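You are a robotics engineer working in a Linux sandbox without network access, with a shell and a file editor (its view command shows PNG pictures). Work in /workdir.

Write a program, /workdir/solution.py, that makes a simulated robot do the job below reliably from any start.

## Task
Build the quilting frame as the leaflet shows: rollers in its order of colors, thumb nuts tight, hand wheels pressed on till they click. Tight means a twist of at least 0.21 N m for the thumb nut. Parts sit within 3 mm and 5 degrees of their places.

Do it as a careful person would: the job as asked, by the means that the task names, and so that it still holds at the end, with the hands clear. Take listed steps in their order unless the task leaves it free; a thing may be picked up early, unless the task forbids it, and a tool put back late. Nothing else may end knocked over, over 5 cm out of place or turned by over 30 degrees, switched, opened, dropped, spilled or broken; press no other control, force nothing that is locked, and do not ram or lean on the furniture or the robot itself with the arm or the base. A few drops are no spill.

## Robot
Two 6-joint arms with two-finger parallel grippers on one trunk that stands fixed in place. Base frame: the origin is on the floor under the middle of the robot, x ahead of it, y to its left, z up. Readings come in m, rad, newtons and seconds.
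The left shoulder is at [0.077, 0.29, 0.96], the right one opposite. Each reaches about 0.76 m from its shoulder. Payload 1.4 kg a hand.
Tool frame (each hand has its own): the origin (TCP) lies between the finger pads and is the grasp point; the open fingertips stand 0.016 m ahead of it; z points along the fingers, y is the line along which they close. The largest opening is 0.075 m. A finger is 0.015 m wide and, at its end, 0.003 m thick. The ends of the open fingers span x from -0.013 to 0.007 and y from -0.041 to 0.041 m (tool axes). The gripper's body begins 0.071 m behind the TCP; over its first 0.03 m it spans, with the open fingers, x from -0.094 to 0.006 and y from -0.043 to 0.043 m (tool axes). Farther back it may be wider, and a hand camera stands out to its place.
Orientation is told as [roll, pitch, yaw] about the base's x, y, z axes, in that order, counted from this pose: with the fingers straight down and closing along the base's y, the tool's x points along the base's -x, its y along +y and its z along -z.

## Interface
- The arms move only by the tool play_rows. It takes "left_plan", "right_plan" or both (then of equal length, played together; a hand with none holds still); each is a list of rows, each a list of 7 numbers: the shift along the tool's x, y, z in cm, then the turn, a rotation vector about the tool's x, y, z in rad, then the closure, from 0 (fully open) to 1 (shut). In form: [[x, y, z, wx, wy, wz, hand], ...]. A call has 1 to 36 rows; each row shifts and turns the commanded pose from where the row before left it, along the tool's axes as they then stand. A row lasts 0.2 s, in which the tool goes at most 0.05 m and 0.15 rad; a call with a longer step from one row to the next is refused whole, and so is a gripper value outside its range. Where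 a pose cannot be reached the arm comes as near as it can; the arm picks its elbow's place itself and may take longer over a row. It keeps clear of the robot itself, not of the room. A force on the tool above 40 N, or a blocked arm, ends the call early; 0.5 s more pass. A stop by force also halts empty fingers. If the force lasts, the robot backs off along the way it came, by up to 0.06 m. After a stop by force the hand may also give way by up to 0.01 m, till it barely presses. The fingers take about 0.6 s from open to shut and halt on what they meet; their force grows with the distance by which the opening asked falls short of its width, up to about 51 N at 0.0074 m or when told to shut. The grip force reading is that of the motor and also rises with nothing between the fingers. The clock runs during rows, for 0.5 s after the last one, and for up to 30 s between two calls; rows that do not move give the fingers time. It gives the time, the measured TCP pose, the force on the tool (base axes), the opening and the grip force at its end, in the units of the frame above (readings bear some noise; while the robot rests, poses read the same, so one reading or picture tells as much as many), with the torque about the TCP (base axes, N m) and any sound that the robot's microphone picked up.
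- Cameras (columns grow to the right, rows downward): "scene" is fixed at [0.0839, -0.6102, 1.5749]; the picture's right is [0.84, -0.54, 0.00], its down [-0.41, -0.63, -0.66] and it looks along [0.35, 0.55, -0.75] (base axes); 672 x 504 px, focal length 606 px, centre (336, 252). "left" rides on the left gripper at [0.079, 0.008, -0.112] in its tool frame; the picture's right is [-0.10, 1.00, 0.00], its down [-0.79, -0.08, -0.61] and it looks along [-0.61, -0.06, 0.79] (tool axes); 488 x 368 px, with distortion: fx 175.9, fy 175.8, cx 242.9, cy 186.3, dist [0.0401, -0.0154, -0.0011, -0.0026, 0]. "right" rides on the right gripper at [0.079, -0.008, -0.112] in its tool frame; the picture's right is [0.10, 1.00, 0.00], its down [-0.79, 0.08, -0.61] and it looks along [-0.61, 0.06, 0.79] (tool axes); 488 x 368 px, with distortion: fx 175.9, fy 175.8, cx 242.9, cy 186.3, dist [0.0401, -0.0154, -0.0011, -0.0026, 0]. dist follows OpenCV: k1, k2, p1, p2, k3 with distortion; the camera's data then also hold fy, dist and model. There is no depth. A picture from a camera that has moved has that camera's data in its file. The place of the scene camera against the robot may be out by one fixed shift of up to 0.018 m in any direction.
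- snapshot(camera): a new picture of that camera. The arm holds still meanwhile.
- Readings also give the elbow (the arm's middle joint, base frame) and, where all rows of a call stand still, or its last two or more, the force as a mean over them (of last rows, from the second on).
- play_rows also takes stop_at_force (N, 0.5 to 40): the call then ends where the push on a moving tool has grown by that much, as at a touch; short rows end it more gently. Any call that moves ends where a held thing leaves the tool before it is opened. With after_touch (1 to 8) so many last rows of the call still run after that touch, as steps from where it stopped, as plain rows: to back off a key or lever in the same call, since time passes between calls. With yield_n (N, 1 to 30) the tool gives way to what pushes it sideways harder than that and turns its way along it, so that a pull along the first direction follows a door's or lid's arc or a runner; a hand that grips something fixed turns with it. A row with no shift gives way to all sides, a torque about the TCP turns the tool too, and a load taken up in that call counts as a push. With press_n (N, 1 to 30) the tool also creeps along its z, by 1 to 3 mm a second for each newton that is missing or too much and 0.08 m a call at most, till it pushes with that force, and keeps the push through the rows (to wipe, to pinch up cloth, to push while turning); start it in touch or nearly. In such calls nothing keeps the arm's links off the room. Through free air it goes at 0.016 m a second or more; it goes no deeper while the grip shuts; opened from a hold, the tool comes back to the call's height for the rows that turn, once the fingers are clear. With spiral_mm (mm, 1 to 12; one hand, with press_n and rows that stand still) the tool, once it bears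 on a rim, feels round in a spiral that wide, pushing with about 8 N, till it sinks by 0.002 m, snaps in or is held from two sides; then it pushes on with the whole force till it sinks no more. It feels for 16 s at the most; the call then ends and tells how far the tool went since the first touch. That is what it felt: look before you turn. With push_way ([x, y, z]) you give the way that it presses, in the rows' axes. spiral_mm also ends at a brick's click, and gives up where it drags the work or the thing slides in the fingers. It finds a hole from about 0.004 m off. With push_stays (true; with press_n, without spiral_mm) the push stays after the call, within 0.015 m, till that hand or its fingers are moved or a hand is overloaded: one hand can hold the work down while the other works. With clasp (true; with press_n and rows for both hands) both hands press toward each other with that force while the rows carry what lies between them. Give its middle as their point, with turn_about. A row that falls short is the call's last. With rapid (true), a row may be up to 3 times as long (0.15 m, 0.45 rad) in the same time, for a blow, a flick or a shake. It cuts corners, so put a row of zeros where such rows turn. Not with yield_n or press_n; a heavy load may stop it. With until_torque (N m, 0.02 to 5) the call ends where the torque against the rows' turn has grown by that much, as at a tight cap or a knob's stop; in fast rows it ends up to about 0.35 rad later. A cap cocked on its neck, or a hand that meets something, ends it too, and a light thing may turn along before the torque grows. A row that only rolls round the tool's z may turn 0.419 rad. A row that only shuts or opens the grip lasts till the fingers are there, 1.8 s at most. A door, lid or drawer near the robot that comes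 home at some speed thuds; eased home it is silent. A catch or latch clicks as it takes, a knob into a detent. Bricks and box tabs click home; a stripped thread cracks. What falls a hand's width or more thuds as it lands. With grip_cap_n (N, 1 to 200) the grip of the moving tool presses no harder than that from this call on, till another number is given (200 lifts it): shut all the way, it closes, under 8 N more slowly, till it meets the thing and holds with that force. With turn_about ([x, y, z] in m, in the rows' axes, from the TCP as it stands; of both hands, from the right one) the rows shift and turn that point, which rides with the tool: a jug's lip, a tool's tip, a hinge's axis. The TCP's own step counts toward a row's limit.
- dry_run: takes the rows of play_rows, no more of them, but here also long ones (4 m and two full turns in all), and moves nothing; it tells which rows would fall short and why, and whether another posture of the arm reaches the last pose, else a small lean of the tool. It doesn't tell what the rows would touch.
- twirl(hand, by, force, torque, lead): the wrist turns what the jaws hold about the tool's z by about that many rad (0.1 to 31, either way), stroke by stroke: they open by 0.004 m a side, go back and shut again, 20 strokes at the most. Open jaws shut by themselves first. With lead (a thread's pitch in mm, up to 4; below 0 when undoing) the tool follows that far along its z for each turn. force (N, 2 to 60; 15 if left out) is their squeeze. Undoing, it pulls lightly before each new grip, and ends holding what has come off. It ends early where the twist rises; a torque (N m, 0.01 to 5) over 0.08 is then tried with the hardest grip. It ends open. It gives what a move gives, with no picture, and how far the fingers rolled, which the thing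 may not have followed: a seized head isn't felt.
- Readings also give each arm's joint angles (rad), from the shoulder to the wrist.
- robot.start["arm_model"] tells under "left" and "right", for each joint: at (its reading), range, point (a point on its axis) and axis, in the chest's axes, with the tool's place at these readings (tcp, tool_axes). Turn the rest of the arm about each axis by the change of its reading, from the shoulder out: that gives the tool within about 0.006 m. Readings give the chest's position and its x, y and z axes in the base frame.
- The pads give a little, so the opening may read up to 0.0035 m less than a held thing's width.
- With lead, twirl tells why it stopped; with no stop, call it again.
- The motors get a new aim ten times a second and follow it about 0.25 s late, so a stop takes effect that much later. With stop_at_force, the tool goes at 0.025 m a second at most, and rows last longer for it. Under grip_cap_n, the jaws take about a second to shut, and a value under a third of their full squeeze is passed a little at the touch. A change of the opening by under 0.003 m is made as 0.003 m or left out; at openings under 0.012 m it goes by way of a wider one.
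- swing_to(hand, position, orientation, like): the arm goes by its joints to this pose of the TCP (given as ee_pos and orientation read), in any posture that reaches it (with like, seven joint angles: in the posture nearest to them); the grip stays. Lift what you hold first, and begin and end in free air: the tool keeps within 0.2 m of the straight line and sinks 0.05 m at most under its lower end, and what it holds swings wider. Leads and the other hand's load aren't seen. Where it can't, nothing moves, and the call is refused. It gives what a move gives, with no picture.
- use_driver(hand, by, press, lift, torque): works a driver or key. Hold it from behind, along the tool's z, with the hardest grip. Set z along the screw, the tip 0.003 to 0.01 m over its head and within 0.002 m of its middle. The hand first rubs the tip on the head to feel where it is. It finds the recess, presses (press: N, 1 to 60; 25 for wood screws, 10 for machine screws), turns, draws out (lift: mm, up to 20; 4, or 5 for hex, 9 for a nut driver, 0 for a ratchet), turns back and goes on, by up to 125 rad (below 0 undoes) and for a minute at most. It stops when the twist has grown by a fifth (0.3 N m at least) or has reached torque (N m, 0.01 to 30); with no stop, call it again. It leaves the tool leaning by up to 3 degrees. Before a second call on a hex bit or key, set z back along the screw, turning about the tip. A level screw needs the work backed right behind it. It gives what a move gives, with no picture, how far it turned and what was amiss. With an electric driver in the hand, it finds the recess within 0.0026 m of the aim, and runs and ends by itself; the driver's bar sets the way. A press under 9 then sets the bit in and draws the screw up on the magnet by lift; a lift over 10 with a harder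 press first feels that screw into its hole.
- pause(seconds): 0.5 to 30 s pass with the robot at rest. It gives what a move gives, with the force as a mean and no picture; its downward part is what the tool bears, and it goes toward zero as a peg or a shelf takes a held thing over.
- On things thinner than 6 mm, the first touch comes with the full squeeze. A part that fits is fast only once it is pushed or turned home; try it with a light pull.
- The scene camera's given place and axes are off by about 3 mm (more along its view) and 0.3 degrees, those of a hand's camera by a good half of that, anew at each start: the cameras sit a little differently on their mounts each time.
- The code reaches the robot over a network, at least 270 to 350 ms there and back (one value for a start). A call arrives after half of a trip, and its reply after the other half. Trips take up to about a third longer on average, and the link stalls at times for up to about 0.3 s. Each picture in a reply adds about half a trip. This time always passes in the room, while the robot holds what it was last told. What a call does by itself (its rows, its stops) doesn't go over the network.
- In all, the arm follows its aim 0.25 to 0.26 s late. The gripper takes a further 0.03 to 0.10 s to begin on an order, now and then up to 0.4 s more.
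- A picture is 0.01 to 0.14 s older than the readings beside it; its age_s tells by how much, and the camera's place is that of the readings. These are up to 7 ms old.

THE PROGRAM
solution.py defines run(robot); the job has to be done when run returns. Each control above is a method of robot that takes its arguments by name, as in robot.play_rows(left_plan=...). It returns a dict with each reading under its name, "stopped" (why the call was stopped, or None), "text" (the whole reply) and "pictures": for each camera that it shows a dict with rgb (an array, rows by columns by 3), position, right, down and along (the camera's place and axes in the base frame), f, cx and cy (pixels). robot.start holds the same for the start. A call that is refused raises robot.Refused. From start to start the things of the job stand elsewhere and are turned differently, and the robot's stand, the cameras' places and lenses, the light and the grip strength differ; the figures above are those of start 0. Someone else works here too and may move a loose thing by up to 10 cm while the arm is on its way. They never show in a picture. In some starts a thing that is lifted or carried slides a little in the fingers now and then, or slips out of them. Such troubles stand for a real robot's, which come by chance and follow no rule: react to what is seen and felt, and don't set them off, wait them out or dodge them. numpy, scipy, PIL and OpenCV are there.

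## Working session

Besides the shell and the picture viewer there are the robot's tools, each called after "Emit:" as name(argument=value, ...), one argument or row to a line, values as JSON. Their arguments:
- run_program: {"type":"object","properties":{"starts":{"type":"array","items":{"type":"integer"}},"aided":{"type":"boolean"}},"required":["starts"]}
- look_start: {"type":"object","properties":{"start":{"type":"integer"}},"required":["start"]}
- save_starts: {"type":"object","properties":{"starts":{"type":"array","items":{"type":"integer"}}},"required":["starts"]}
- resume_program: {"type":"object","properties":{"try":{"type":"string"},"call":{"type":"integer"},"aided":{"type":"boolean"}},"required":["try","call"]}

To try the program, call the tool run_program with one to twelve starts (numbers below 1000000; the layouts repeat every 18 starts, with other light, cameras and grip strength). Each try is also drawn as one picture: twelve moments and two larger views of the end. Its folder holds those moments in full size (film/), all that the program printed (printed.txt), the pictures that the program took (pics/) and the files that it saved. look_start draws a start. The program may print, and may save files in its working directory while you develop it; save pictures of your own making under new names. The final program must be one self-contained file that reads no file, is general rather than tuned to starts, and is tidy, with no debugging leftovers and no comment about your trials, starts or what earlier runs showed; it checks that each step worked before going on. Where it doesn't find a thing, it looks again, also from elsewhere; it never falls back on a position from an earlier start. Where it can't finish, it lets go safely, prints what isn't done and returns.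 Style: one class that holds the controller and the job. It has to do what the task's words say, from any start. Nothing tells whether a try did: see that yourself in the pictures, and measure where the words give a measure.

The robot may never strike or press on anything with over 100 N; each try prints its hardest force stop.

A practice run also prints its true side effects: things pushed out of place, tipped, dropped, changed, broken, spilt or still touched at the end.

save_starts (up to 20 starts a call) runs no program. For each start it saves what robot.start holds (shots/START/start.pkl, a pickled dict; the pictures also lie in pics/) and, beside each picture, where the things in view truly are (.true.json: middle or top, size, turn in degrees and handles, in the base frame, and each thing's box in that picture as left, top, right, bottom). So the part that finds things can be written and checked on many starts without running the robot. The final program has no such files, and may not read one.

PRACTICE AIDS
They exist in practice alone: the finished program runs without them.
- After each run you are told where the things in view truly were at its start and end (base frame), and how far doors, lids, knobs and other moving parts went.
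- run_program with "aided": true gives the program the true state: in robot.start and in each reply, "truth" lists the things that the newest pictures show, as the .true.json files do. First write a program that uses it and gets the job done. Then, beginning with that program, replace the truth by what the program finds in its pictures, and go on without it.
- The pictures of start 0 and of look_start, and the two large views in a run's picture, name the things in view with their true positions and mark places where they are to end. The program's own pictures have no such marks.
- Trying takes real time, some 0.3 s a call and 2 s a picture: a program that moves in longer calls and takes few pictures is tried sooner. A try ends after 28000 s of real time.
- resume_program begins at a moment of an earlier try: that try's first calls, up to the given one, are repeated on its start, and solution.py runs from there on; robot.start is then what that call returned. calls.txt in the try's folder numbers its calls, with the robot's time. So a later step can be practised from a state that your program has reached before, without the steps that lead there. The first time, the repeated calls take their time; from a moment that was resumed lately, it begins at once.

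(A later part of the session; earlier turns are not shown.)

View /workdir/v/a.png

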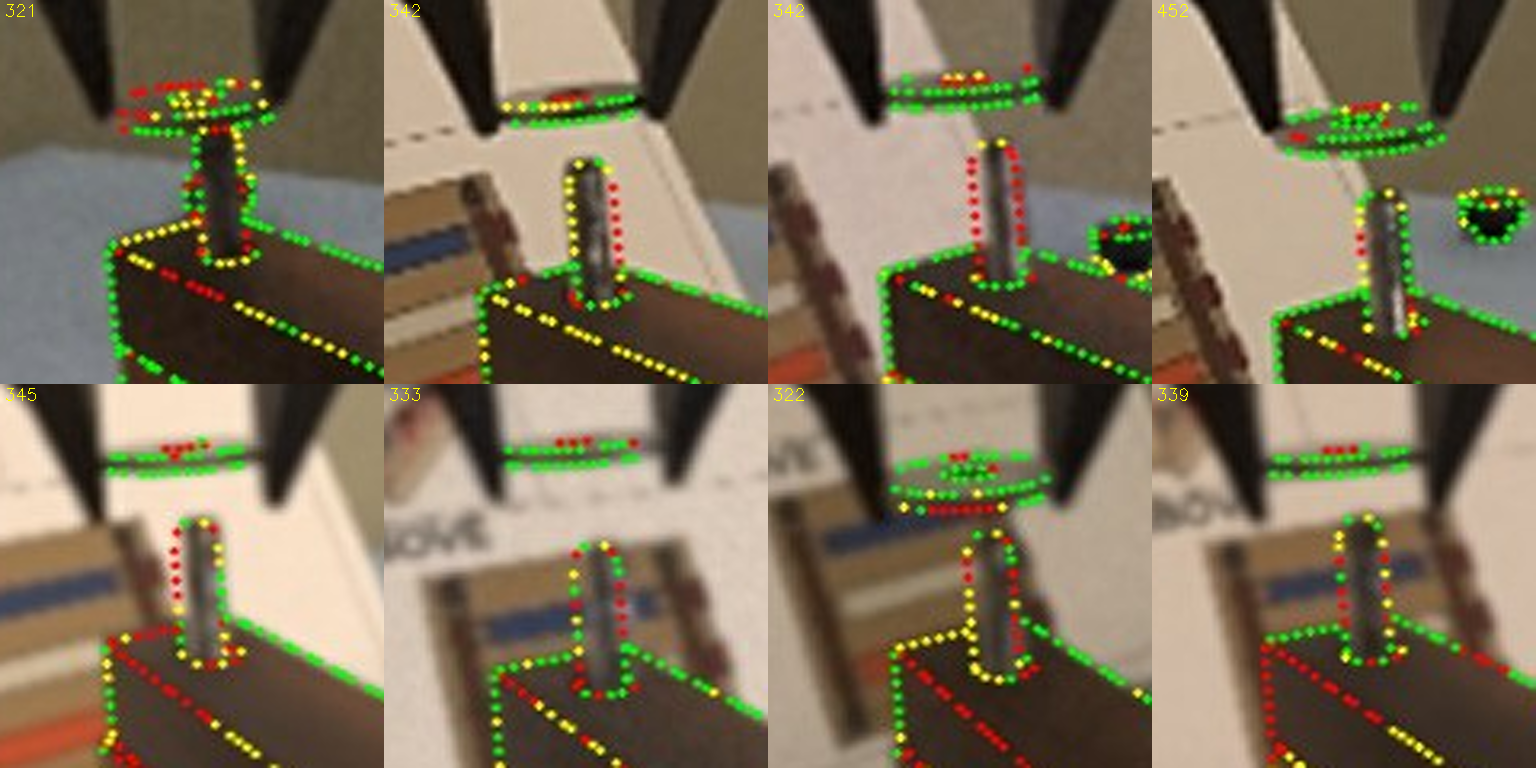

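```bash
cd /workdir; wc -l src/*.py; cat src/a_geo.py src/b_shapes.py
```

```text
   144 src/a_geo.py
   176 src/b_shapes.py
   233 src/c_vision.py
   191 src/d_reach.py
   233 src/e_belief.py
   208 src/f_motion.py
   172 src/g_finding.py
   266 src/h_handling.py
   151 src/i_job.py
   371 src/j_fit.py
  2145 total
"""Builds the quilting frame: cheeks, rollers, cap rails, washers, thumb nuts and hand wheels.

Every thing is a few convex solids. Their outlines are matched to the edges in each picture, and one
Kalman filter holds the places of all things together with the errors of the arms and cameras.
Grasps and paths are chosen by inverse kinematics against a height map of what stands on the table.
"""
import itertools
from contextlib import contextmanager, suppress
from types import SimpleNamespace as Bag

import cv2
import numpy as np
from scipy.spatial import ConvexHull
from scipy.spatial.transform import Rotation

MM = 1e-3
DEG = np.pi / 180
TABLE = 0.74
ARMS = ("left", "right")
X, Y, Z = range(3)


# ---------------------------------------------------------------- poses

def frame(R=np.eye(3), p=(0, 0, 0)):
    T = np.eye(4)
    T[:3, :3], T[:3, 3] = R, p
    return T


def shift(x, y, z):
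    return frame(p=(x, y, z))


def turn(axis, angle):
    """The rotation about a coordinate axis, for one angle or an array of them."""
    T = np.tile(np.eye(4), np.shape(angle) + (1, 1))
    i, j = (axis + 1) % 3, (axis + 2) % 3
    T[..., i, i] = T[..., j, j] = np.cos(angle)
    T[..., j, i] = np.sin(angle)
    T[..., i, j] = -T[..., j, i]
    return T


def inv(T):
    return np.linalg.inv(T)


def apply(T, P):
    """Points carried by one pose, or by each of many."""
    moved = np.asarray(P) @ np.swapaxes(T[..., :3, :3], -1, -2)
    return moved + (T[:3, 3] if T.ndim == 2 else T[..., None, :3, 3])


def norm(v):
    return np.linalg.norm(v, axis=-1)


def unit(v):
    return v / np.maximum(norm(v), 1e-12)[..., None]


def nudge(T, d):
    """The pose shifted by d[:3] and turned about its own origin by the rotation vector d[3:]."""
    return frame(Rotation.from_rotvec(d[3:]).as_matrix() @ T[:3, :3], T[:3, 3] + d[:3])


def gap(A, B):
    """The nudge that takes B to A."""
    return np.r_[A[:3, 3] - B[:3, 3], Rotation.from_matrix(A[:3, :3] @ B[:3, :3].T).as_rotvec()]


def between(A, B, count):
    """Evenly spaced poses after A, the last of them B."""
    d = gap(B, A)
    return np.array([nudge(A, d * (i + 1) / count) for i in range(count)])


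def heading(T):
    return np.arctan2(T[1, 0], T[0, 0])


def spread(mm, degrees):
    """Standard deviations of a pose; each argument is one number or three."""
    return np.r_[np.ones(3) * mm * MM, np.ones(3) * degrees * DEG]


# ---------------------------------------------------------------- arms

DOWN = turn(Y, np.pi)
SHOULDER = {"left": shift(0.06, 0.3, 0), "right": shift(0.06, -0.3, 0)}
UPPER_ARM, FOREARM, WRIST, HAND = 0.264, (0.245, 0, 0.06), 0.074, (-0.044, 0, -0.1663)
JOINT_AXES = (Z, Y, Y, Y, X, Z)
JOINT_LOW = np.array([-2.583, -1.535, -1.14, -3.106, -1.535, -2.059])
JOINT_HIGH = np.array([2.583, 2.059, 1.483, -0.05, 1.535, 2.059])
BACKLASH = np.array([0.1, 0, 0, 0.04, 0.09, 0.07]) * DEG
WRIST_SAG = np.array([0, 0, 0, 0.3, 0.8, 0]) * DEG
FRICTION = np.array([0.001, 0.005, 0.003, 0.01, 0.008, 0.01])
STIFFNESS = np.array([350, 350, 350, 40, 30, 10])
STROKE = 0.075


def links(root, angles):
    """The frames of the six joints and of the tool, for one posture or many."""
    steps = ((0, 0, 0), (0.02, 0, 0), (0, 0, UPPER_ARM), FOREARM, (0, 0, -WRIST), (0, 0, 0))
    frames = [root]
    for i, (axis, step) in enumerate(zip(JOINT_AXES, steps)):
        frames.append(frames[-1] @ shift(*step) @ turn(axis, angles[..., i]))
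    return frames[1:] + [frames[-1] @ shift(*HAND) @ DOWN]


def posture(root, T, straightest=-np.pi):
    """The joint angles for tool poses; a pose out of reach gives an elbow past its limit, or the straightest asked."""
    W = inv(root) @ T @ DOWN @ inv(shift(*HAND))
    swing = np.arctan2(W[..., 1, 3], W[..., 0, 3])
    M = turn(Z, -swing) @ W
    pitch = np.arctan2(M[..., 0, 2], M[..., 2, 2])
    out, up = M[..., 0, 3] + WRIST * np.sin(pitch) - 0.02, M[..., 2, 3] + WRIST * np.cos(pitch)
    d, a, b, crook = np.hypot(out, up), UPPER_ARM, norm(FOREARM), np.arctan2(FOREARM[0], FOREARM[2])
    elbow = np.maximum(np.arccos(np.clip((d * d - a * a - b * b) / (2 * a * b), -1, 1)) - crook, straightest)
    shoulder = np.arctan2(out, up) - np.arctan2(b * np.sin(elbow + crook), a + b * np.cos(elbow + crook))
    lean, roll = np.arcsin(np.clip(-M[..., 1, 2], -1, 1)), np.arctan2(M[..., 1, 0], M[..., 1, 1])
    return np.stack([swing, shoulder, elbow, pitch - shoulder - elbow, lean, roll], -1)


def droop(root, angles):
    """How far the hand's weight bends the wrist joints."""
    frames = links(root, angles)
    mass = (frames[-1] @ (-0.04, 0, -0.11, 1))[..., :3]
    torque = [np.sum(np.cross(mass - F[..., :3, 3], (0, 0, -8.8)) * F[..., :3, k], -1)
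              for F, k in zip(frames, JOINT_AXES)]
    return WRIST_SAG * np.stack(torque, -1)


def along_pads(T, way):
    """The direction nearest to the way in which the open fingers of a tool pose slip on or off a thing."""
    return unit(way - T[:3, Y] * (T[:3, Y] @ way))


def pointing(position, yaw, tilt):
    """A tool pose with the fingers tipped forward from straight down."""
    return shift(*position) @ turn(Z, yaw) @ turn(Y, -tilt) @ DOWN


# ---------------------------------------------------------------- shapes

# The tone of each paint against the table's, and how widely it scatters.
PAINTS = {
    "table": ((0, 0, 0), (0.12, 0.03, 0.035)),
    "pine": ((0.01, 0.32, 0.58), (0.13, 0.04, 0.06)),
    "beech": ((-0.1, 0.475, 0.69), (0.17, 0.05, 0.09)),
    "walnut": ((-0.24, 0.44, 0.48), (0.11, 0.06, 0.09)),
    "tape": ((-0.04, 0.33, 1.5), (0.12, 0.06, 0.3)),
    "zinc": ((-0.05, 0.15, 0.25), (0.08, 0.05, 0.07)),
    "black": ((-0.37, 0.11, 0.13), (0.1, 0.05, 0.07)),
    "red": ((-0.27, 1.2, 0.68), (0.12, 0.22, 0.15)),
    "orange": ((-0.28, 1.15, 2.0), (0.16, 0.22, 0.45)),
    "white": ((0.14, 0.15, 0.24), (0.09, 0.03, 0.045)),
    "blue": ((-0.26, -0.53, -0.6), (0.14, 0.14, 0.14)),
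    "hole": ((-0.7, 0.55, 0.6), (0.15, 0.15, 0.25)),
    "steel": None, "unknown": None, "robot": None,
}
PAINT = {name: i for i, name in enumerate(PAINTS)}
INKS = {"orange": (-0.35, 0.77, 0.7), "white": (-0.09, 0.03, 0.09), "blue": (-0.42, -0.09, -0.27)}
COLORS = tuple(INKS)
ROUND = ("washer", "nut", "wheel")

BOARD_TOP, STUD_TOP = 0.018, 0.105
STUD_X, STUD_Y = 0.093, 0.1
CHEEK_HEIGHT, RAIL_HEIGHT, WASHER_HEIGHT, NUT_HEIGHT, WHEEL_HEIGHT = 0.055, 0.014, 0.002, 0.017, 0.018
HUB = 0.006
NOTCHES, NOTCH_DEPTH = (-0.058, 0, 0.058), 0.0125
JOURNAL, LONG_END, SHORT_END = 0.006, -0.125, 0.1122
SLOTS, CRADLE_AXIS, RIB_TOP = (-0.052, 0, 0.052), 0.02, 0.015
LEAFLET_WIDTH, LEAFLET_LENGTH, LEAFLET_LEAN = 0.42, 0.304, 30 * DEG
STRIPES, STRIPE_MIDDLE = np.array([0.031, 0.0487, 0.0665]), -0.1


def hull(corners, paint):
    """A convex solid, without outline."""
    corners = np.array(corners, float)
    shell = ConvexHull(corners)
    planes = shell.equations[np.unique(shell.equations.round(5), axis=0, return_index=True)[1]]
    centre = (corners.min(0) + corners.max(0)) / 2
    return Bag(corners=corners, faces=corners[shell.simplices], planes=planes, paint=PAINT[paint], centre=centre,
               radius=norm(corners - centre).max(), lines=np.zeros((0, 7)), lathe=None)


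def line(a, b):
    """Samples of a straight edge: place, direction and length of each."""
    length = norm(b - a)
    count = int(np.ceil(length / 0.002))
    t = (np.arange(count)[:, None] + 0.5) / count
    return np.c_[a + t * (b - a), np.tile(np.r_[(b - a) / length, length / count], (count, 1))]


def box(x, y, z, paint, T=np.eye(4)):
    corners = apply(T, list(itertools.product(x, y, z)))
    solid = hull(corners, paint)
    pairs = [(i, i | bit) for i in range(8) for bit in (1, 2, 4) if not i & bit and (z[1] - z[0] > MM or i & 1)]
    solid.lines = np.vstack([line(corners[i], corners[j]) for i, j in pairs])
    return solid


def lathe(profile, paint, T=np.eye(4), rims=(0, -1)):
    """A round solid about the z axis of T, from its (height, radius) pairs."""
    def ring(z, r, count):
        a = np.arange(count) * 2 * np.pi / count
        place, way = np.c_[r * np.cos(a), r * np.sin(a), z + 0 * a], np.c_[-np.sin(a), np.cos(a), 0 * a]
        return np.c_[apply(T, place), way @ T[:3, :3].T, np.full(count, 2 * np.pi * r / count)]

    solid = hull(np.vstack([ring(z, r * 1.004, 24)[:, :3] for z, r in profile]), paint)
    solid.lines = np.vstack([solid.lines] + [ring(*profile[i], 48) for i in rims])
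    solid.lathe = T, np.vstack([line(np.r_[a, 0], np.r_[b, 0]) for a, b in zip(profile, profile[1:])])
    return solid


def rod(low, high, radius, paint, T=np.eye(4)):
    return lathe([(low, radius), (high, radius)], paint, T)


def spot(radius, x, z, paint="hole"):
    """The mouth of a bore, as a painted disc."""
    solid = lathe([(z - 0.1 * MM, radius), (z + 0.03 * MM, radius)], paint, shift(x, 0, 0), rims=(1,))
    solid.lathe = None
    return solid


def both(half, middle=0):
    return middle - half, middle + half


def skin(solids, step):
    """Points all over the surface of the solids, about a step apart."""
    points = []
    for a, b, c in np.concatenate([solid.faces for solid in solids]):
        n = int(np.ceil(2 * norm(np.array([b - a, c - a, c - b])).max() / step))
        u, v = np.triu_indices(n + 1)
        points.append(a + u[:, None] / n * (b - a) + (n - v[:, None]) / n * (c - a))
    points = np.vstack(points)
    corners = np.vstack([solid.corners for solid in solids if len(solid.corners) < 20] + [np.zeros((0, 3))])
    return np.vstack([corners, points[np.unique(np.rint(points / step), axis=0, return_index=True)[1]]])


def make_shapes():
    """The solids of each kind of thing. Long things lie along x; a roller's origin is on its axis."""
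    stud = [(BOARD_TOP, 0.0029), (STUD_TOP - 0.0025, 0.0029), (STUD_TOP - 0.0006, 0.0022), (STUD_TOP + 0.0004, 0.0006)]
    teeth = np.r_[-0.108, np.ravel([both(0.0066, x) for x in NOTCHES]), 0.108].reshape(-1, 2)
    sill = CHEEK_HEIGHT - NOTCH_DEPTH
    axle = turn(Y, 90 * DEG)
    shapes = {
        "base": [box(both(0.1124), both(0.1248), (0.005, BOARD_TOP), "pine"),
                 box((-0.1067, -0.0907), both(0.08), (BOARD_TOP, BOARD_TOP + 0.2 * MM), "tape")]
        + [lathe(stud, "steel", shift(x, y, 0), rims=()) for x in both(STUD_X) for y in both(STUD_Y)],
        "cheek": [box(both(0.108), both(0.01), (0, sill), "beech")]
        + [box(x, both(0.01), (sill, CHEEK_HEIGHT), "beech") for x in teeth]
        + [spot(0.0038, x, CHEEK_HEIGHT) for x in both(STUD_X)],
        "rail": [box(both(0.108), both(0.01), (0, RAIL_HEIGHT), "walnut")]
        + [spot(0.0038, x, RAIL_HEIGHT) for x in both(STUD_X)],
        "washer": [rod(0, WASHER_HEIGHT, 0.011, "zinc"), spot(0.0035, 0, WASHER_HEIGHT, "unknown")],
        "nut": [rod(0, HUB, 0.008, "black"), rod(HUB, NUT_HEIGHT, 0.0133, "black"),
                spot(0.0031, 0, NUT_HEIGHT), spot(0.0031, 0, 0)],
        "wheel": [rod(0, HUB, 0.011, "red"), lathe([(HUB, 0.0158), (0.0155, 0.0158), (WHEEL_HEIGHT, 0.0146)], "red"),
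                  spot(0.0063, 0, 0, "unknown")],
        "cradle": [box(both(0.115), both(0.075), (0, 0.005), "pine")]
        + [box(both(0.005, x), both(0.075), (0.005, 0.014), "pine") for x in both(0.1)]
        + [box(both(0.005, x), both(0.003, y), (0.014, 0.023), "pine")
           for x in both(0.1) for middle in SLOTS for y in both(0.01, middle)],
        "strip": [box(both(0.105), both(0.022), (0, 0.005), "pine"),
                  box(both(0.1), both(0.0025), (0.005, RIB_TOP), "pine")],
        "leaflet": [box((0, 0.001), both(LEAFLET_WIDTH / 2), (0.003, LEAFLET_LENGTH), "white", turn(Y, LEAFLET_LEAN))],
    }
    for color in COLORS:
        shapes[color] = [rod(LONG_END, SHORT_END, JOURNAL, "pine", axle), rod(-0.0888, 0.0888, 0.0115, "pine", axle),
                         rod(-0.0797, 0.0797, 0.0125, color, axle)]
    return shapes


def make_finger(side):
    """One finger with its slide, its pad in the plane y = 0."""
    tip = [(x, y, 0.016) for x in (-0.006, 0.007) for y in (0, 0.003)]
    knuckle = [(-0.026, 0, -0.017), (-0.02, 0.004, -0.017), (0.007, 0, -0.017), (0.007, 0.007, -0.017)]
    root = [(-0.042, 0, -0.045), (-0.078, 0, -0.06), (0.008, 0, -0.06), (0.009, 0.026, -0.058), (-0.078, 0.024, -0.06)]
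    slide = list(itertools.product((-0.08, 0.005), (-0.02, 0.024), (-0.075, -0.06)))
    return [hull(np.array(part) * (1, side, 1), "robot") for part in (tip + knuckle, knuckle + root, slide)]


def resting(solids, roll):
    """The pose of a thing that lies on the table, rolled by this many degrees."""
    T = turn(X, roll * DEG)
    return shift(0, 0, -min(apply(T, solid.corners)[:, 2].min() for solid in solids)) @ T


ROLLS = {"cheek": (0, 90), "rail": (0, 90), "nut": (0, 48.5, 90, 180), "wheel": (0, 53, 90, 180)}
SHAPES = make_shapes()
SKINS = {kind: skin(solids, 0.006) for kind, solids in SHAPES.items() if kind != "leaflet"}
SIZES = {kind: max(norm(solid.corners[:, :2]).max() for solid in solids) for kind, solids in SHAPES.items()}
MARKS = {kind: solids[:1] for kind, solids in SHAPES.items()}
MARKS.update({color: SHAPES[color][2:] for color in COLORS}, base=SHAPES["base"][:2],
             nut=SHAPES["nut"][1:2], wheel=SHAPES["wheel"][1:2],
             leaflet=[box((0.004, 0.03), both(LEAFLET_WIDTH / 2), (0.006, 0.01), "white")])
ROUGH = {kind: spread((4, 4, 4), 2 if size > 0.05 else 10) for kind, size in SIZES.items()}
ROUGH["leaflet"] = spread(22, 1.5)
LIES = {kind: [resting(solids, roll) for roll in ROLLS.get(kind, (0,))] for kind, solids in SHAPES.items()}
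LIES.update(base=[np.eye(4)], leaflet=[np.eye(4)])
RESTS = {kind: [shift(0, 0, CRADLE_AXIS)] * (kind in COLORS) + [shift(0, 0, RIB_TOP)] * (kind == "washer") + poses
         for kind, poses in LIES.items()}
FINGERS = {side: make_finger(side) for side in (-1, 1)}
PALM = [box((-0.094, 0.006), both(0.043), (-0.088, -0.071), "robot"),
        rod(-0.2, -0.088, 0.03, "robot", shift(-0.044, 0, 0))]
LENS = [box(both(0.013), both(0.013, 0), (-0.026, 0), "robot", shift(0.079, 0, -0.112) @ turn(Y, -38 * DEG)),
        box((-0.02, 0.085), both(0.008), (-0.13, -0.117), "robot")]
TRUNK = [box((-0.2, 0.12), both(0.17), (0, 0.92), "robot")]
LIMBS = {1: [box(both(0.04), both(0.04), (-0.04, UPPER_ARM + 0.04), "robot")],
         2: [box((-0.04, 0.06), both(0.045), (-0.04, 0.09), "robot"),
             box((0.03, 0.28), both(0.035), (0.025, 0.095), "robot")],
         3: [box((-0.033, 0.09), both(0.032), (-0.106, -0.04), "robot"),
             box(both(0.033), both(0.035), (-0.04, 0.033), "robot")]}
```

```bash
cd /workdir; cat src/d_reach.py src/e_belief.py
```

```text
# ---------------------------------------------------------------- grasps and free space

def grasps(width, height, ahead, places=(0,), flips=(0,), tilts=(0, 55), within=np.eye(4), widest=STROKE, sink=0):
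    """Tool poses in a thing's frame: the fingers cross its middle plane at the height and reach ahead beyond that.

    They open no wider than widest, and go down by sink at the last, onto what the thing lies on.
    """
    return [(within @ pointing((x, 0, height(tilt)), flip, tilt) @ shift(0, 0, ahead - FINGERTIP),
             width, widest, sink, 0.25 * min(tilt ** 2, 1) + 4 * abs(x) + 100 * sink)
            for x, flip, tilt in itertools.product(places, flips, np.arange(tilts[0], tilts[1] + 1, 5) * DEG)]


def low_grasps(width, floor, ahead, **more):
    """Grasps whose lowest corner stays at the floor height."""
    return grasps(width, lambda tilt: floor + ahead * np.cos(tilt) + 0.007 * abs(np.sin(tilt)), ahead, **more)


def grasp_table(rows):
    fields = [("pose", float, (4, 4))] + [(name, float) for name in ("width", "widest", "sink", "cost")]
    return np.array(rows, fields).view(np.recarray)


def make_grasps():
    """For each part its usual grasps, and those with the further ones that take it when it has fallen over."""
    either = dict(flips=(0, np.pi))
    usual = {
        "cheek": grasps(0.02, lambda tilt: 0.036, 0.012, places=(-0.03, 0, 0.03)),
        "rail": low_grasps(0.02, 0.003, 0.006, places=(-0.04, -0.02, 0, 0.02, 0.04), tilts=(0, 45)),
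        "washer": grasps(0.022, lambda tilt: 0.001, 0.005),
        "nut": low_grasps(0.0266, 0.0035, 0.006),
        "wheel": low_grasps(0.0306, 0.003, 0.005, tilts=(-30, 55)),
    }
    for tilt in range(0, 51, 10):
        corner = shift(max(0.007 * np.cos(tilt * DEG) - MM / np.tan(max(tilt, 1) * DEG), 0), 0, 0)
        usual["washer"] += low_grasps(0.022, 0.002, 0, tilts=(tilt, tilt), within=corner, sink=0.004)
    for color in COLORS:
        usual[color] = grasps(0.025, lambda tilt: 0, 0.006, places=(-0.04, -0.02, 0, 0.02, 0.04), tilts=(0, 45), **either)
    further = {
        "cheek": low_grasps(CHEEK_HEIGHT, 0.003, 0.006, places=both(0.029), tilts=(0, 45), **either,
                            within=inv(LIES["cheek"][1]) @ shift(0, -CHEEK_HEIGHT / 2, 0)),
        "rail": low_grasps(RAIL_HEIGHT, 0.0115, 0.004, places=(-0.03, 0, 0.03), tilts=(0, 25), **either,
                           within=inv(LIES["rail"][1]) @ shift(0, -RAIL_HEIGHT / 2, 0)),
    }
    for x in both(0.029):
        tooth = shift(x, 0, 0) @ turn(Z, 90 * DEG)
        further["cheek"] += low_grasps(0.0448, 0.0445, 0.004, tilts=(-50, 80), within=tooth, widest=0.0535)
    for kind, width in (("nut", 0.0266), ("wheel", 0.0306)):
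        further[kind] = [row for within in (np.eye(4), inv(LIES[kind][-1]))
                         for row in low_grasps(width, 0.003, 0.005, tilts=(-90, 90), within=within)]
    return ({kind: grasp_table(rows) for kind, rows in usual.items()},
            {kind: grasp_table(rows + further.get(kind, [])) for kind, rows in usual.items()})


def jaws_for(grasp, spare):
    return np.minimum(grasp.width + 2 * spare, grasp.widest)


FINGERTIP = 0.016
GRASPS, ALL_GRASPS = make_grasps()
BACKING = grasp_table(grasps(0, lambda tilt: 0, 0, tilts=(-30, 45)))
TWINS = {"cheek": turn(Z, np.array([0, np.pi])), "rail": turn(Z, np.array([0, np.pi])),
         **dict.fromkeys(ROUND, turn(Z, np.arange(0, 360, 10) * DEG)),
         **dict.fromkeys(COLORS, turn(X, np.arange(-50, 51, 10) * DEG))}
# How a fallen part may be laid down besides upright: its roll as it is let go, and the roll at which it comes to rest.
DROPS = {"cheek": [(90, 90)], "rail": [(45, 0), (90, 90)], **dict.fromkeys(("nut", "wheel"), [(20, 0), (90, 90), (105, 90)])}


def padded(solids, step, margin):
    """Surface points, each with the distance that it likes to keep from other things."""
    points = skin(solids, step)
    return np.c_[points, np.full(len(points), margin)]


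FINGER_SKINS = {side: np.vstack([padded(solids[:1], 0.005, 0.005), padded(solids[1:], 0.011, 0.009)])
                for side, solids in FINGERS.items()}
HAND_SKIN = np.vstack([padded(PALM, 0.013, 0.012), padded(LENS, 0.008, 0.01)])
TIP_CORNERS = np.array(list(itertools.product((-0.006, 0.007), both(0.003), [FINGERTIP])))
HAND_CORNERS = np.vstack([PALM[0].corners, LENS[0].corners])
LIMB_SKINS = {i: padded(solids, 0.035, 0.025) for i, solids in LIMBS.items()}
ELBOW_ROOM = np.array([0.2, 0.2, 0.35, 0.15, 0.2, 0.15])


def clearance(points, bodies, most=0.04):
    """The distance of each point from the table's plane and the nearest body; never overrated."""
    distance = np.minimum(points[:, 2] - TABLE, most)
    low = np.flatnonzero(points[:, 2] < TABLE + 0.15)
    for T, solids in bodies:
        corners = apply(T, np.vstack([solid.corners for solid in solids]))
        first, last = corners.min(0) - most, corners.max(0) + most
        near = low if last[2] < TABLE + 0.15 else np.arange(len(points))
        for k in (Y, X, Z):
            near = near[np.abs(points[near, k] - (first[k] + last[k]) / 2) < (last[k] - first[k]) / 2]
        local = apply(inv(T), points[near])
        for solid in solids:
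            close = norm(local - solid.centre) < solid.radius + most
            depth = (local[close] @ solid.planes[:, :3].T + solid.planes[:, 3]).max(1)
            distance[near[close]] = np.minimum(distance[near[close]], depth)
    return distance


def room(root, angles, opening, bodies, load=np.zeros((0, 4)), extra=0):
    """For each posture, the least distance of arm and load from the bodies, as a share of the distance liked."""
    frames = links(root, angles)
    parts = [(frames[-1], np.vstack([HAND_SKIN, load]))] + [(frames[i], points) for i, points in LIMB_SKINS.items()]
    for side, points in FINGER_SKINS.items():
        parts.append((frames[-1].copy(), points))
        parts[-1][0][:, :3, 3] += side / 2 * np.reshape(opening, (-1, 1)) * frames[-1][:, :3, Y]
    points = np.concatenate([apply(T, part[:, :3]) for T, part in parts], 1)
    liked = np.concatenate([part[:, 3] for _, part in parts]) + extra
    return (clearance(points.reshape(-1, 3), bodies).reshape(len(angles), -1) / liked).min(1)


def limits(arm):
    """The readings between which both the joints themselves and their readings stay in range."""
    return JOINT_LOW - np.minimum(arm.joints.T, 0), JOINT_HIGH - np.maximum(arm.joints.T, 0)


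def comfort(arm, angles):
    """How far the postures keep from the joints' limits, as a share of what is liked."""
    low, high = limits(arm)
    return (np.minimum(angles - low, high - angles) / ELBOW_ROOM).min(-1)


def levers(root, angles, point, force, torque=0):
    """The torque that each joint gives for a force at a point and a torque, for one posture or many."""
    return np.stack([np.sum((np.cross(point - F[..., :3, 3], force) + torque) * F[..., :3, k], -1)
                     for F, k in zip(links(root, angles), JOINT_AXES)], -1)


def longest_run(good):
    """The length and first index of the longest run of true values round a circle."""
    lengths = [np.argmin(np.r_[np.roll(good, -i), False]) for i in range(len(good))]
    return max(lengths), int(np.argmax(lengths))


HOVER, LOW_HOVER = 0.07, 0.035
GRASP_GAP, RELEASE_GAP, TURNING_GAP = 0.007, 0.005, 0.009
UP, RIGHT = np.array([0.0, 0, 1]), np.array([0.0, -1, 0])


# ---------------------------------------------------------------- the job

INVENTORY = ({"base": 1}, {"leaflet": 1, "orange": 1, "blue": 1, "cheek": 2, "rail": 2},
             {"cradle": 1, "white": 1, "strip": 1, "wheel": 3, "nut": 4, "washer": 4})
PARTS = ("base", "cheek", *COLORS, "rail", "washer", "nut", "wheel")
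HOLDERS = {"washer": ("strip", (0.11, 0.008), [shift(x, 0, RIB_TOP) for x in (-0.081, -0.027, 0.027, 0.081)]),
           "white": ("cradle", (0.03, 0.07), [shift(0, y, CRADLE_AXIS) for y in SLOTS])}
CHEEK_TOP = BOARD_TOP + CHEEK_HEIGHT
RAIL_TOP = CHEEK_TOP + RAIL_HEIGHT
AXLE_HEIGHT = CHEEK_TOP - NOTCH_DEPTH + JOURNAL
STUDS = list(itertools.product((STUD_X, -STUD_X), (STUD_Y, -STUD_Y)))
THREAD, PITCH, TIGHT = 0.006, 0.001, 0.21
BORE = 0.014


def fitting(kind, seat, entry, steps, short=0, way=UP):
    """A part's seat on the base and the poses that lead there.

    The part meets the frame at the distance entry along the way, and is let go short of the seat. Each step is that
    distance, a shift to the left (all in mm) and a roll in degrees that lifts the part's left end.
    """
    def pose(out, aside=0, roll=0):
        return nudge(seat, np.r_[(out * way - aside * RIGHT) * MM, roll * DEG, 0, 0])

    first = np.atleast_1d(steps[0])
    return Bag(kind=kind, seat=seat, way=way, goal=pose(short), rest=pose(short * (kind == "nut")),
               entry=entry * MM, rise=(entry - short + 20) * MM * way,
               approach=[pose(first[0] + out, *first[1:]) for out in (15, 7, 3)],
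               steps=[pose(*np.atleast_1d(step)) for step in steps], thing=None, done=False)


def make_stages(colors):
    """The leaflet's steps; those of one stage are done with the frame at one stand.

    A roller dips its left end between the cheeks and slides up to the left one, so that its right end clears too.
    A rail leans outward on its studs to pass the ends of the rollers.
    """
    cheeks = [fitting("cheek", shift(0, y, BOARD_TOP), 87, [92, 89, 86, 83, 79, 70, 50, 30, 12, 4, -1])
              for y in (STUD_Y, -STUD_Y)]
    rollers = [fitting(color, shift(x, 0, AXLE_HEIGHT) @ turn(Z, 90 * DEG), 18,
                       [(26, -3, -3), (22, -3, -3), (18, -3, -3), (14, -3, -3), (14, 3, -3), (10, 3, -2), (5, 0, -1), (1, -1), (-1, -1)])
               for color, x in zip(colors, NOTCHES)]
    rails = [fitting("rail", shift(0, side * STUD_Y, CHEEK_TOP), 32,
                     [37, 34, 31, 28, 24, *((out, 4.5 * side) for out in (14, 7, 2, -1.5)), -1.5]) for side in (1, -1)]
    washers = [fitting("washer", shift(x, y, RAIL_TOP), 18, [23, 20, 17, 14, 11, 8], short=8) for x, y in STUDS]
    nuts = [fitting("nut", shift(x, y, RAIL_TOP + WASHER_HEIGHT), 16, [21, 18, 15, 12, 8, 4], short=6) for x, y in STUDS]
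    wheels = [fitting("wheel", shift(x, LONG_END + BORE, AXLE_HEIGHT) @ turn(X, 90 * DEG), 14, [18, 15, 13, 10, 7, 3], way=RIGHT)
              for x in NOTCHES[::-1]]
    return [cheeks, rollers, rails + washers, nuts[::2], nuts[1::2], wheels]


# ---------------------------------------------------------------- the builder

SLACK = spread(0.7, 0.15)
RESTING = np.array([1, 1, 0.02, 0.02, 0.02, 1])


class Trouble(Exception):
    """A step did not work out."""


class NoWay(Trouble):
    """There is no free path to a pose."""


class Builder:
    def __init__(self, robot):
        self.robot = robot
        self.reply = robot.start
        self.rng = np.random.default_rng(0)
        self.cov = np.zeros((0, 0))
        self.nodes, self.things = [], []
        self.table = self.base = self.home = None
        self.stages, self.heard, self.halt = [], "", ""
        self.scene = self.add_node(make_view(robot.start["pictures"]["scene"]).T, None, spread(11, 0.3))
        self.arms = {name: self.add_arm(name) for name in ARMS}
        self.untaught = self.remember()

    # ------------------------------------------------------------ what is believed to be where

    def add_node(self, T, parent, sigma, **more):
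        """A pose that the filter estimates, given in the frame of its parent."""
        n = len(self.cov)
        self.cov = np.pad(self.cov, (0, 6))
        self.cov[n:, n:] = np.diag(sigma ** 2)
        self.nodes.append(Bag(T=T, parent=parent, at=slice(n, n + 6), arm=None))
        vars(self.nodes[-1]).update(more)
        return self.nodes[-1]

    def add_arm(self, name):
        """The chain from an arm's foot to its camera; the joints' node holds their offsets in place of a pose."""
        arm = Bag(name=name, foot=shift(*self.reply["chest position"]) @ SHOULDER[name], play=np.zeros(6), held=None)
        reading = self.reading(arm)
        arm.angles = arm.seen_at = posture(arm.foot, reading)
        arm.command, arm.bias, arm.trips, arm.opening, arm.closure = reading, np.zeros(6), 0, STROKE, 0.0
        arm.way_out = arm.grasp = None
        arm.mount = inv(reading) @ make_view(self.reply["pictures"][name]).T
        arm.root = self.add_node(arm.foot, None, spread((9, 5, 5), 0.8))
        arm.joints = self.add_node(np.zeros(6), arm.root, np.array([0.7, 1, 0.7, 2.6, 1.5, 1.2]) * DEG, arm=arm)
        arm.tool = self.add_node(np.eye(4), arm.joints, SLACK)
        arm.lens = self.add_node(arm.mount, arm.tool, spread((1.6, 1.3, 2), 0.2))
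        return arm

    def add_thing(self, kind, T, sigma):
        self.things.append(self.add_node(T, None, sigma, kind=kind, lost=True, seat=None))
        return self.things[-1]

    def all_of(self, *kinds):
        return [thing for thing in self.things if thing.kind in kinds]

    def present(self):
        """The things whose places are known."""
        return [thing for thing in self.things if not (thing.lost or thing.parent is self.base and self.base.lost)]

    def reading(self, arm):
        R = Rotation.from_euler("xyz", self.reply[arm.name + "_orientation"]).as_matrix()
        return frame(R, self.reply[arm.name + "_ee_pos"]) @ DOWN

    def bend(self, arm, angles):
        """What the joints truly stand at, less what they read."""
        return arm.joints.T + arm.play + droop(arm.foot, angles)

    def chain(self, node):
        """A node's pose in the world, and the twist that each entry of the filter's state gives it."""
        if node is None:
            return np.eye(4), np.zeros((6, len(self.cov)))
        above, effect = self.chain(node.parent)
        if node.arm:
            *joints, T = links(above, node.arm.angles + self.bend(node.arm, node.arm.angles))
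            axes = np.array([F[:3, k] for F, k in zip(joints, JOINT_AXES)])
            effect[:, node.at] = np.c_[np.cross([F[:3, 3] for F in joints], axes), axes].T
        else:
            T, R = above @ node.T, above[:3, :3]
            effect[:, node.at] = np.block([[R, np.cross(T[:3, 3], R.T).T], [0 * R, R]])
        return T, effect

    def pose(self, node):
        if node is None:
            return np.eye(4)
        if node.arm:
            return links(self.pose(node.parent), node.arm.angles + self.bend(node.arm, node.arm.angles))[-1]
        return self.pose(node.parent) @ node.T

    def loosen(self, node, sigma, axes=np.eye(3)):
        """Adds doubt to a pose, along axes that are given in its parent's frame."""
        root = np.kron(np.eye(2), axes) * sigma
        self.cov[node.at, node.at] += root @ root.T

    def attach(self, node, parent, sigma, T=None):
        """Hands a thing to a new parent, where it is or at the world pose T, and forgets how well that was known."""
        node.T = inv(self.pose(parent)) @ (self.pose(node) if T is None else T)
        node.parent = parent
        self.cov[node.at] = self.cov[:, node.at] = 0
        self.loosen(node, sigma)

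    def correct(self, before, change):
        for node, T in zip(self.nodes, before):
            node.T = T + change[node.at] if node.arm else nudge(T, change[node.at])

    def remember(self):
        return [node.T for node in self.nodes], self.cov.copy()

    def restore(self, poses, cov):
        self.correct(poses, np.zeros(len(cov)))
        self.cov = cov

    def forget_slack(self, arm):
        """The arm's local error fades as it moves away from where the last picture measured it."""
        kept = np.exp(-norm(arm.angles - arm.seen_at) / 0.5)
        arm.tool.T = nudge(np.eye(4), kept * gap(arm.tool.T, np.eye(4)))
        self.cov[arm.tool.at] *= kept
        self.cov[:, arm.tool.at] *= kept
        self.loosen(arm.tool, SLACK * np.sqrt(1.3 - kept ** 2))
        arm.seen_at = arm.angles

    def robot_bodies(self, camera):
        bodies = []
        for arm in self.arms.values():
            T = self.pose(arm.tool)
            bodies += [(T, PALM)] + [(T @ shift(0, side * arm.opening / 2, 0), FINGERS[side]) for side in FINGERS]
            if camera is not arm.lens:
                joints = links(arm.root.T, arm.angles + arm.joints.T)
                bodies += [(T, LENS)] + [(joints[i], solids) for i, solids in LIMBS.items()]
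        return bodies

    def bodies_in(self, view, things):
        """All that a picture may show, these things first."""
        view.T = self.pose(view.camera)
        others = [thing for thing in self.things if not thing.lost and not any(thing is t for t in things)]
        bodies = [(self.pose(thing), SHAPES[thing.kind]) for thing in things + others]
        return bodies + self.robot_bodies(view.camera) + [(self.table.T, self.table.backdrop)]

    def edges_in(self, view, things):
        return visible_edges(view, self.bodies_in(view, things), len(things))

    def painted(self, view, thing):
        """How many of the pixels where a thing should be show its own paint, and how many the paint behind it."""
        bodies = self.bodies_in(view, [thing])
        corners = project(view, apply(bodies[0][0], SKINS[thing.kind]))
        low, high = np.clip([corners.min(0) - 10, corners.max(0) + 10], 0, view.size - 1).astype(int)
        columns, rows = np.mgrid[low[0]:high[0] + 1, low[1]:high[1] + 1].reshape(2, -1)
        ways, tones = rays(view, np.c_[columns, rows]), view.tone[rows, columns]
        (_, body, paint, _), (_, _, behind, _) = (cast(view.T[:3, 3], ways, bodies[first:]) for first in (0, 1))
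        own, other = ((tones - TONES[paints]) * (0.5, 1, 1) for paints in (paint, behind))
        tint = np.median(np.vstack([other[(body != 0) & np.isfinite(other[:, 0])], np.zeros(3)]), 0)
        telling = (body == 0) & (norm(own - other) > 0.2)
        count = np.sum(norm(own - tint)[telling] < norm(other - tint)[telling])
        return count, telling.sum() - count

    def linearize(self, view, things, edges):
        """Places the edges; returns the twist against the camera that the state gives each thing."""
        view.T, moved = self.chain(view.camera)
        poses, effects = zip(*map(self.chain, things))
        place_edges(view, edges, np.array(poses))
        return np.vstack([effect - moved for effect in effects])

    def fit(self, view, things, least):
        """Lays the things' outlines on the picture and, if they match well enough, takes the result in."""
        before, change = [node.T for node in self.nodes], np.zeros(len(self.cov))
        edges = self.edges_in(view, things)
        for thing in things:
            thing.shown = thing.match = thing.ends = 0
        for scale in (1, 0.3, 0, 0, 0):
            if edges.weight.sum() < 4:
                self.correct(before, 0 * change)
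                return False
            effect = self.linearize(view, things, edges)
            lever = np.zeros((len(edges.owner), len(things), 6))
            lever[np.arange(len(lever)), edges.owner] = edges.lever
            lever = lever.reshape(len(lever), -1)
            link = self.cov @ effect.T
            prior = effect @ link
            if scale:
                sizes, modes = np.linalg.eig(prior @ (lever.T * edges.weight) @ lever / edges.weight.sum())
                order = [i for i in np.argsort(-sizes.real)[:7] if sizes[i].real * scale ** 2 > 0.25]
                if not order or sizes[order[0]].real * scale ** 2 < 0.8:
                    continue
                pull = (lever.T * edges.weight) @ lever @ modes[:, order].real
                moves = scale * link @ pull / np.sqrt(np.sum(pull * (prior @ pull), 0))
                change = change + moves @ search(view, edges, lever @ effect @ moves, self.rng)
                self.correct(before, change)
                edges = self.edges_in(view, things)
                continue
            offset, trust = locate(view, edges, 2)
            aim, rest = offset + lever @ effect @ change, offset
            for width in (1, 0.5, 0.4):
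                weight = edges.weight * trust / (1 + (rest / width) ** 2) ** 2 / 0.6 ** 2
                info = (lever.T * weight) @ lever
                gain = link @ np.linalg.inv(np.eye(len(info)) + info @ prior)
                change = gain @ (lever.T * weight) @ aim
                rest = aim - lever @ effect @ change
            self.correct(before, change)
        good = edges.weight * np.minimum(2 * trust, 1) / (1 + (rest / 0.8) ** 4)
        for i, thing in enumerate(things):
            thing.shown = edges.weight[edges.owner == i].sum()
            thing.match = good[edges.owner == i].sum() / max(thing.shown, 1e-9)
            ends = (edges.owner == i) & (np.abs(edges.local[:, 0]) > 0.107)
            thing.ends = np.sum(good[ends] - 0.5 * edges.weight[ends])
        getattr(view, 'edges', []).append((edges, rest))  # DEV
        if good.sum() < least * edges.weight.sum():
            self.correct(before, 0 * change)
            return False
        self.cov = self.cov - gain @ info @ link.T
        self.cov = (self.cov + self.cov.T) / 2
        return True

    def doubt(self, thing):
        """How far off, roughly, the ends of a thing may be against its parent."""
        return np.sqrt(np.diag(self.cov)[thing.at] @ np.repeat([1, SIZES[thing.kind] ** 2], 3))

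    def absorb(self, view, least):
        """Fits the well-known things together, which settles the camera, and then each doubtful one."""
        view.edges = []  # DEV
        things = sorted(self.present(), key=lambda thing: -SIZES[thing.kind])
        sure = [thing for thing in things if self.doubt(thing) < 3 * MM]
        for thing in sure:
            self.loosen(thing, spread(0.06, 0.02) * RESTING)
        doubtful = [thing for thing in things if not any(thing is t for t in sure)]
        if sure:
            self.fit(view, sure, least)
        for thing in doubtful:
            self.fit(view, [thing], 0.45)
        view.T = self.pose(view.camera)
```

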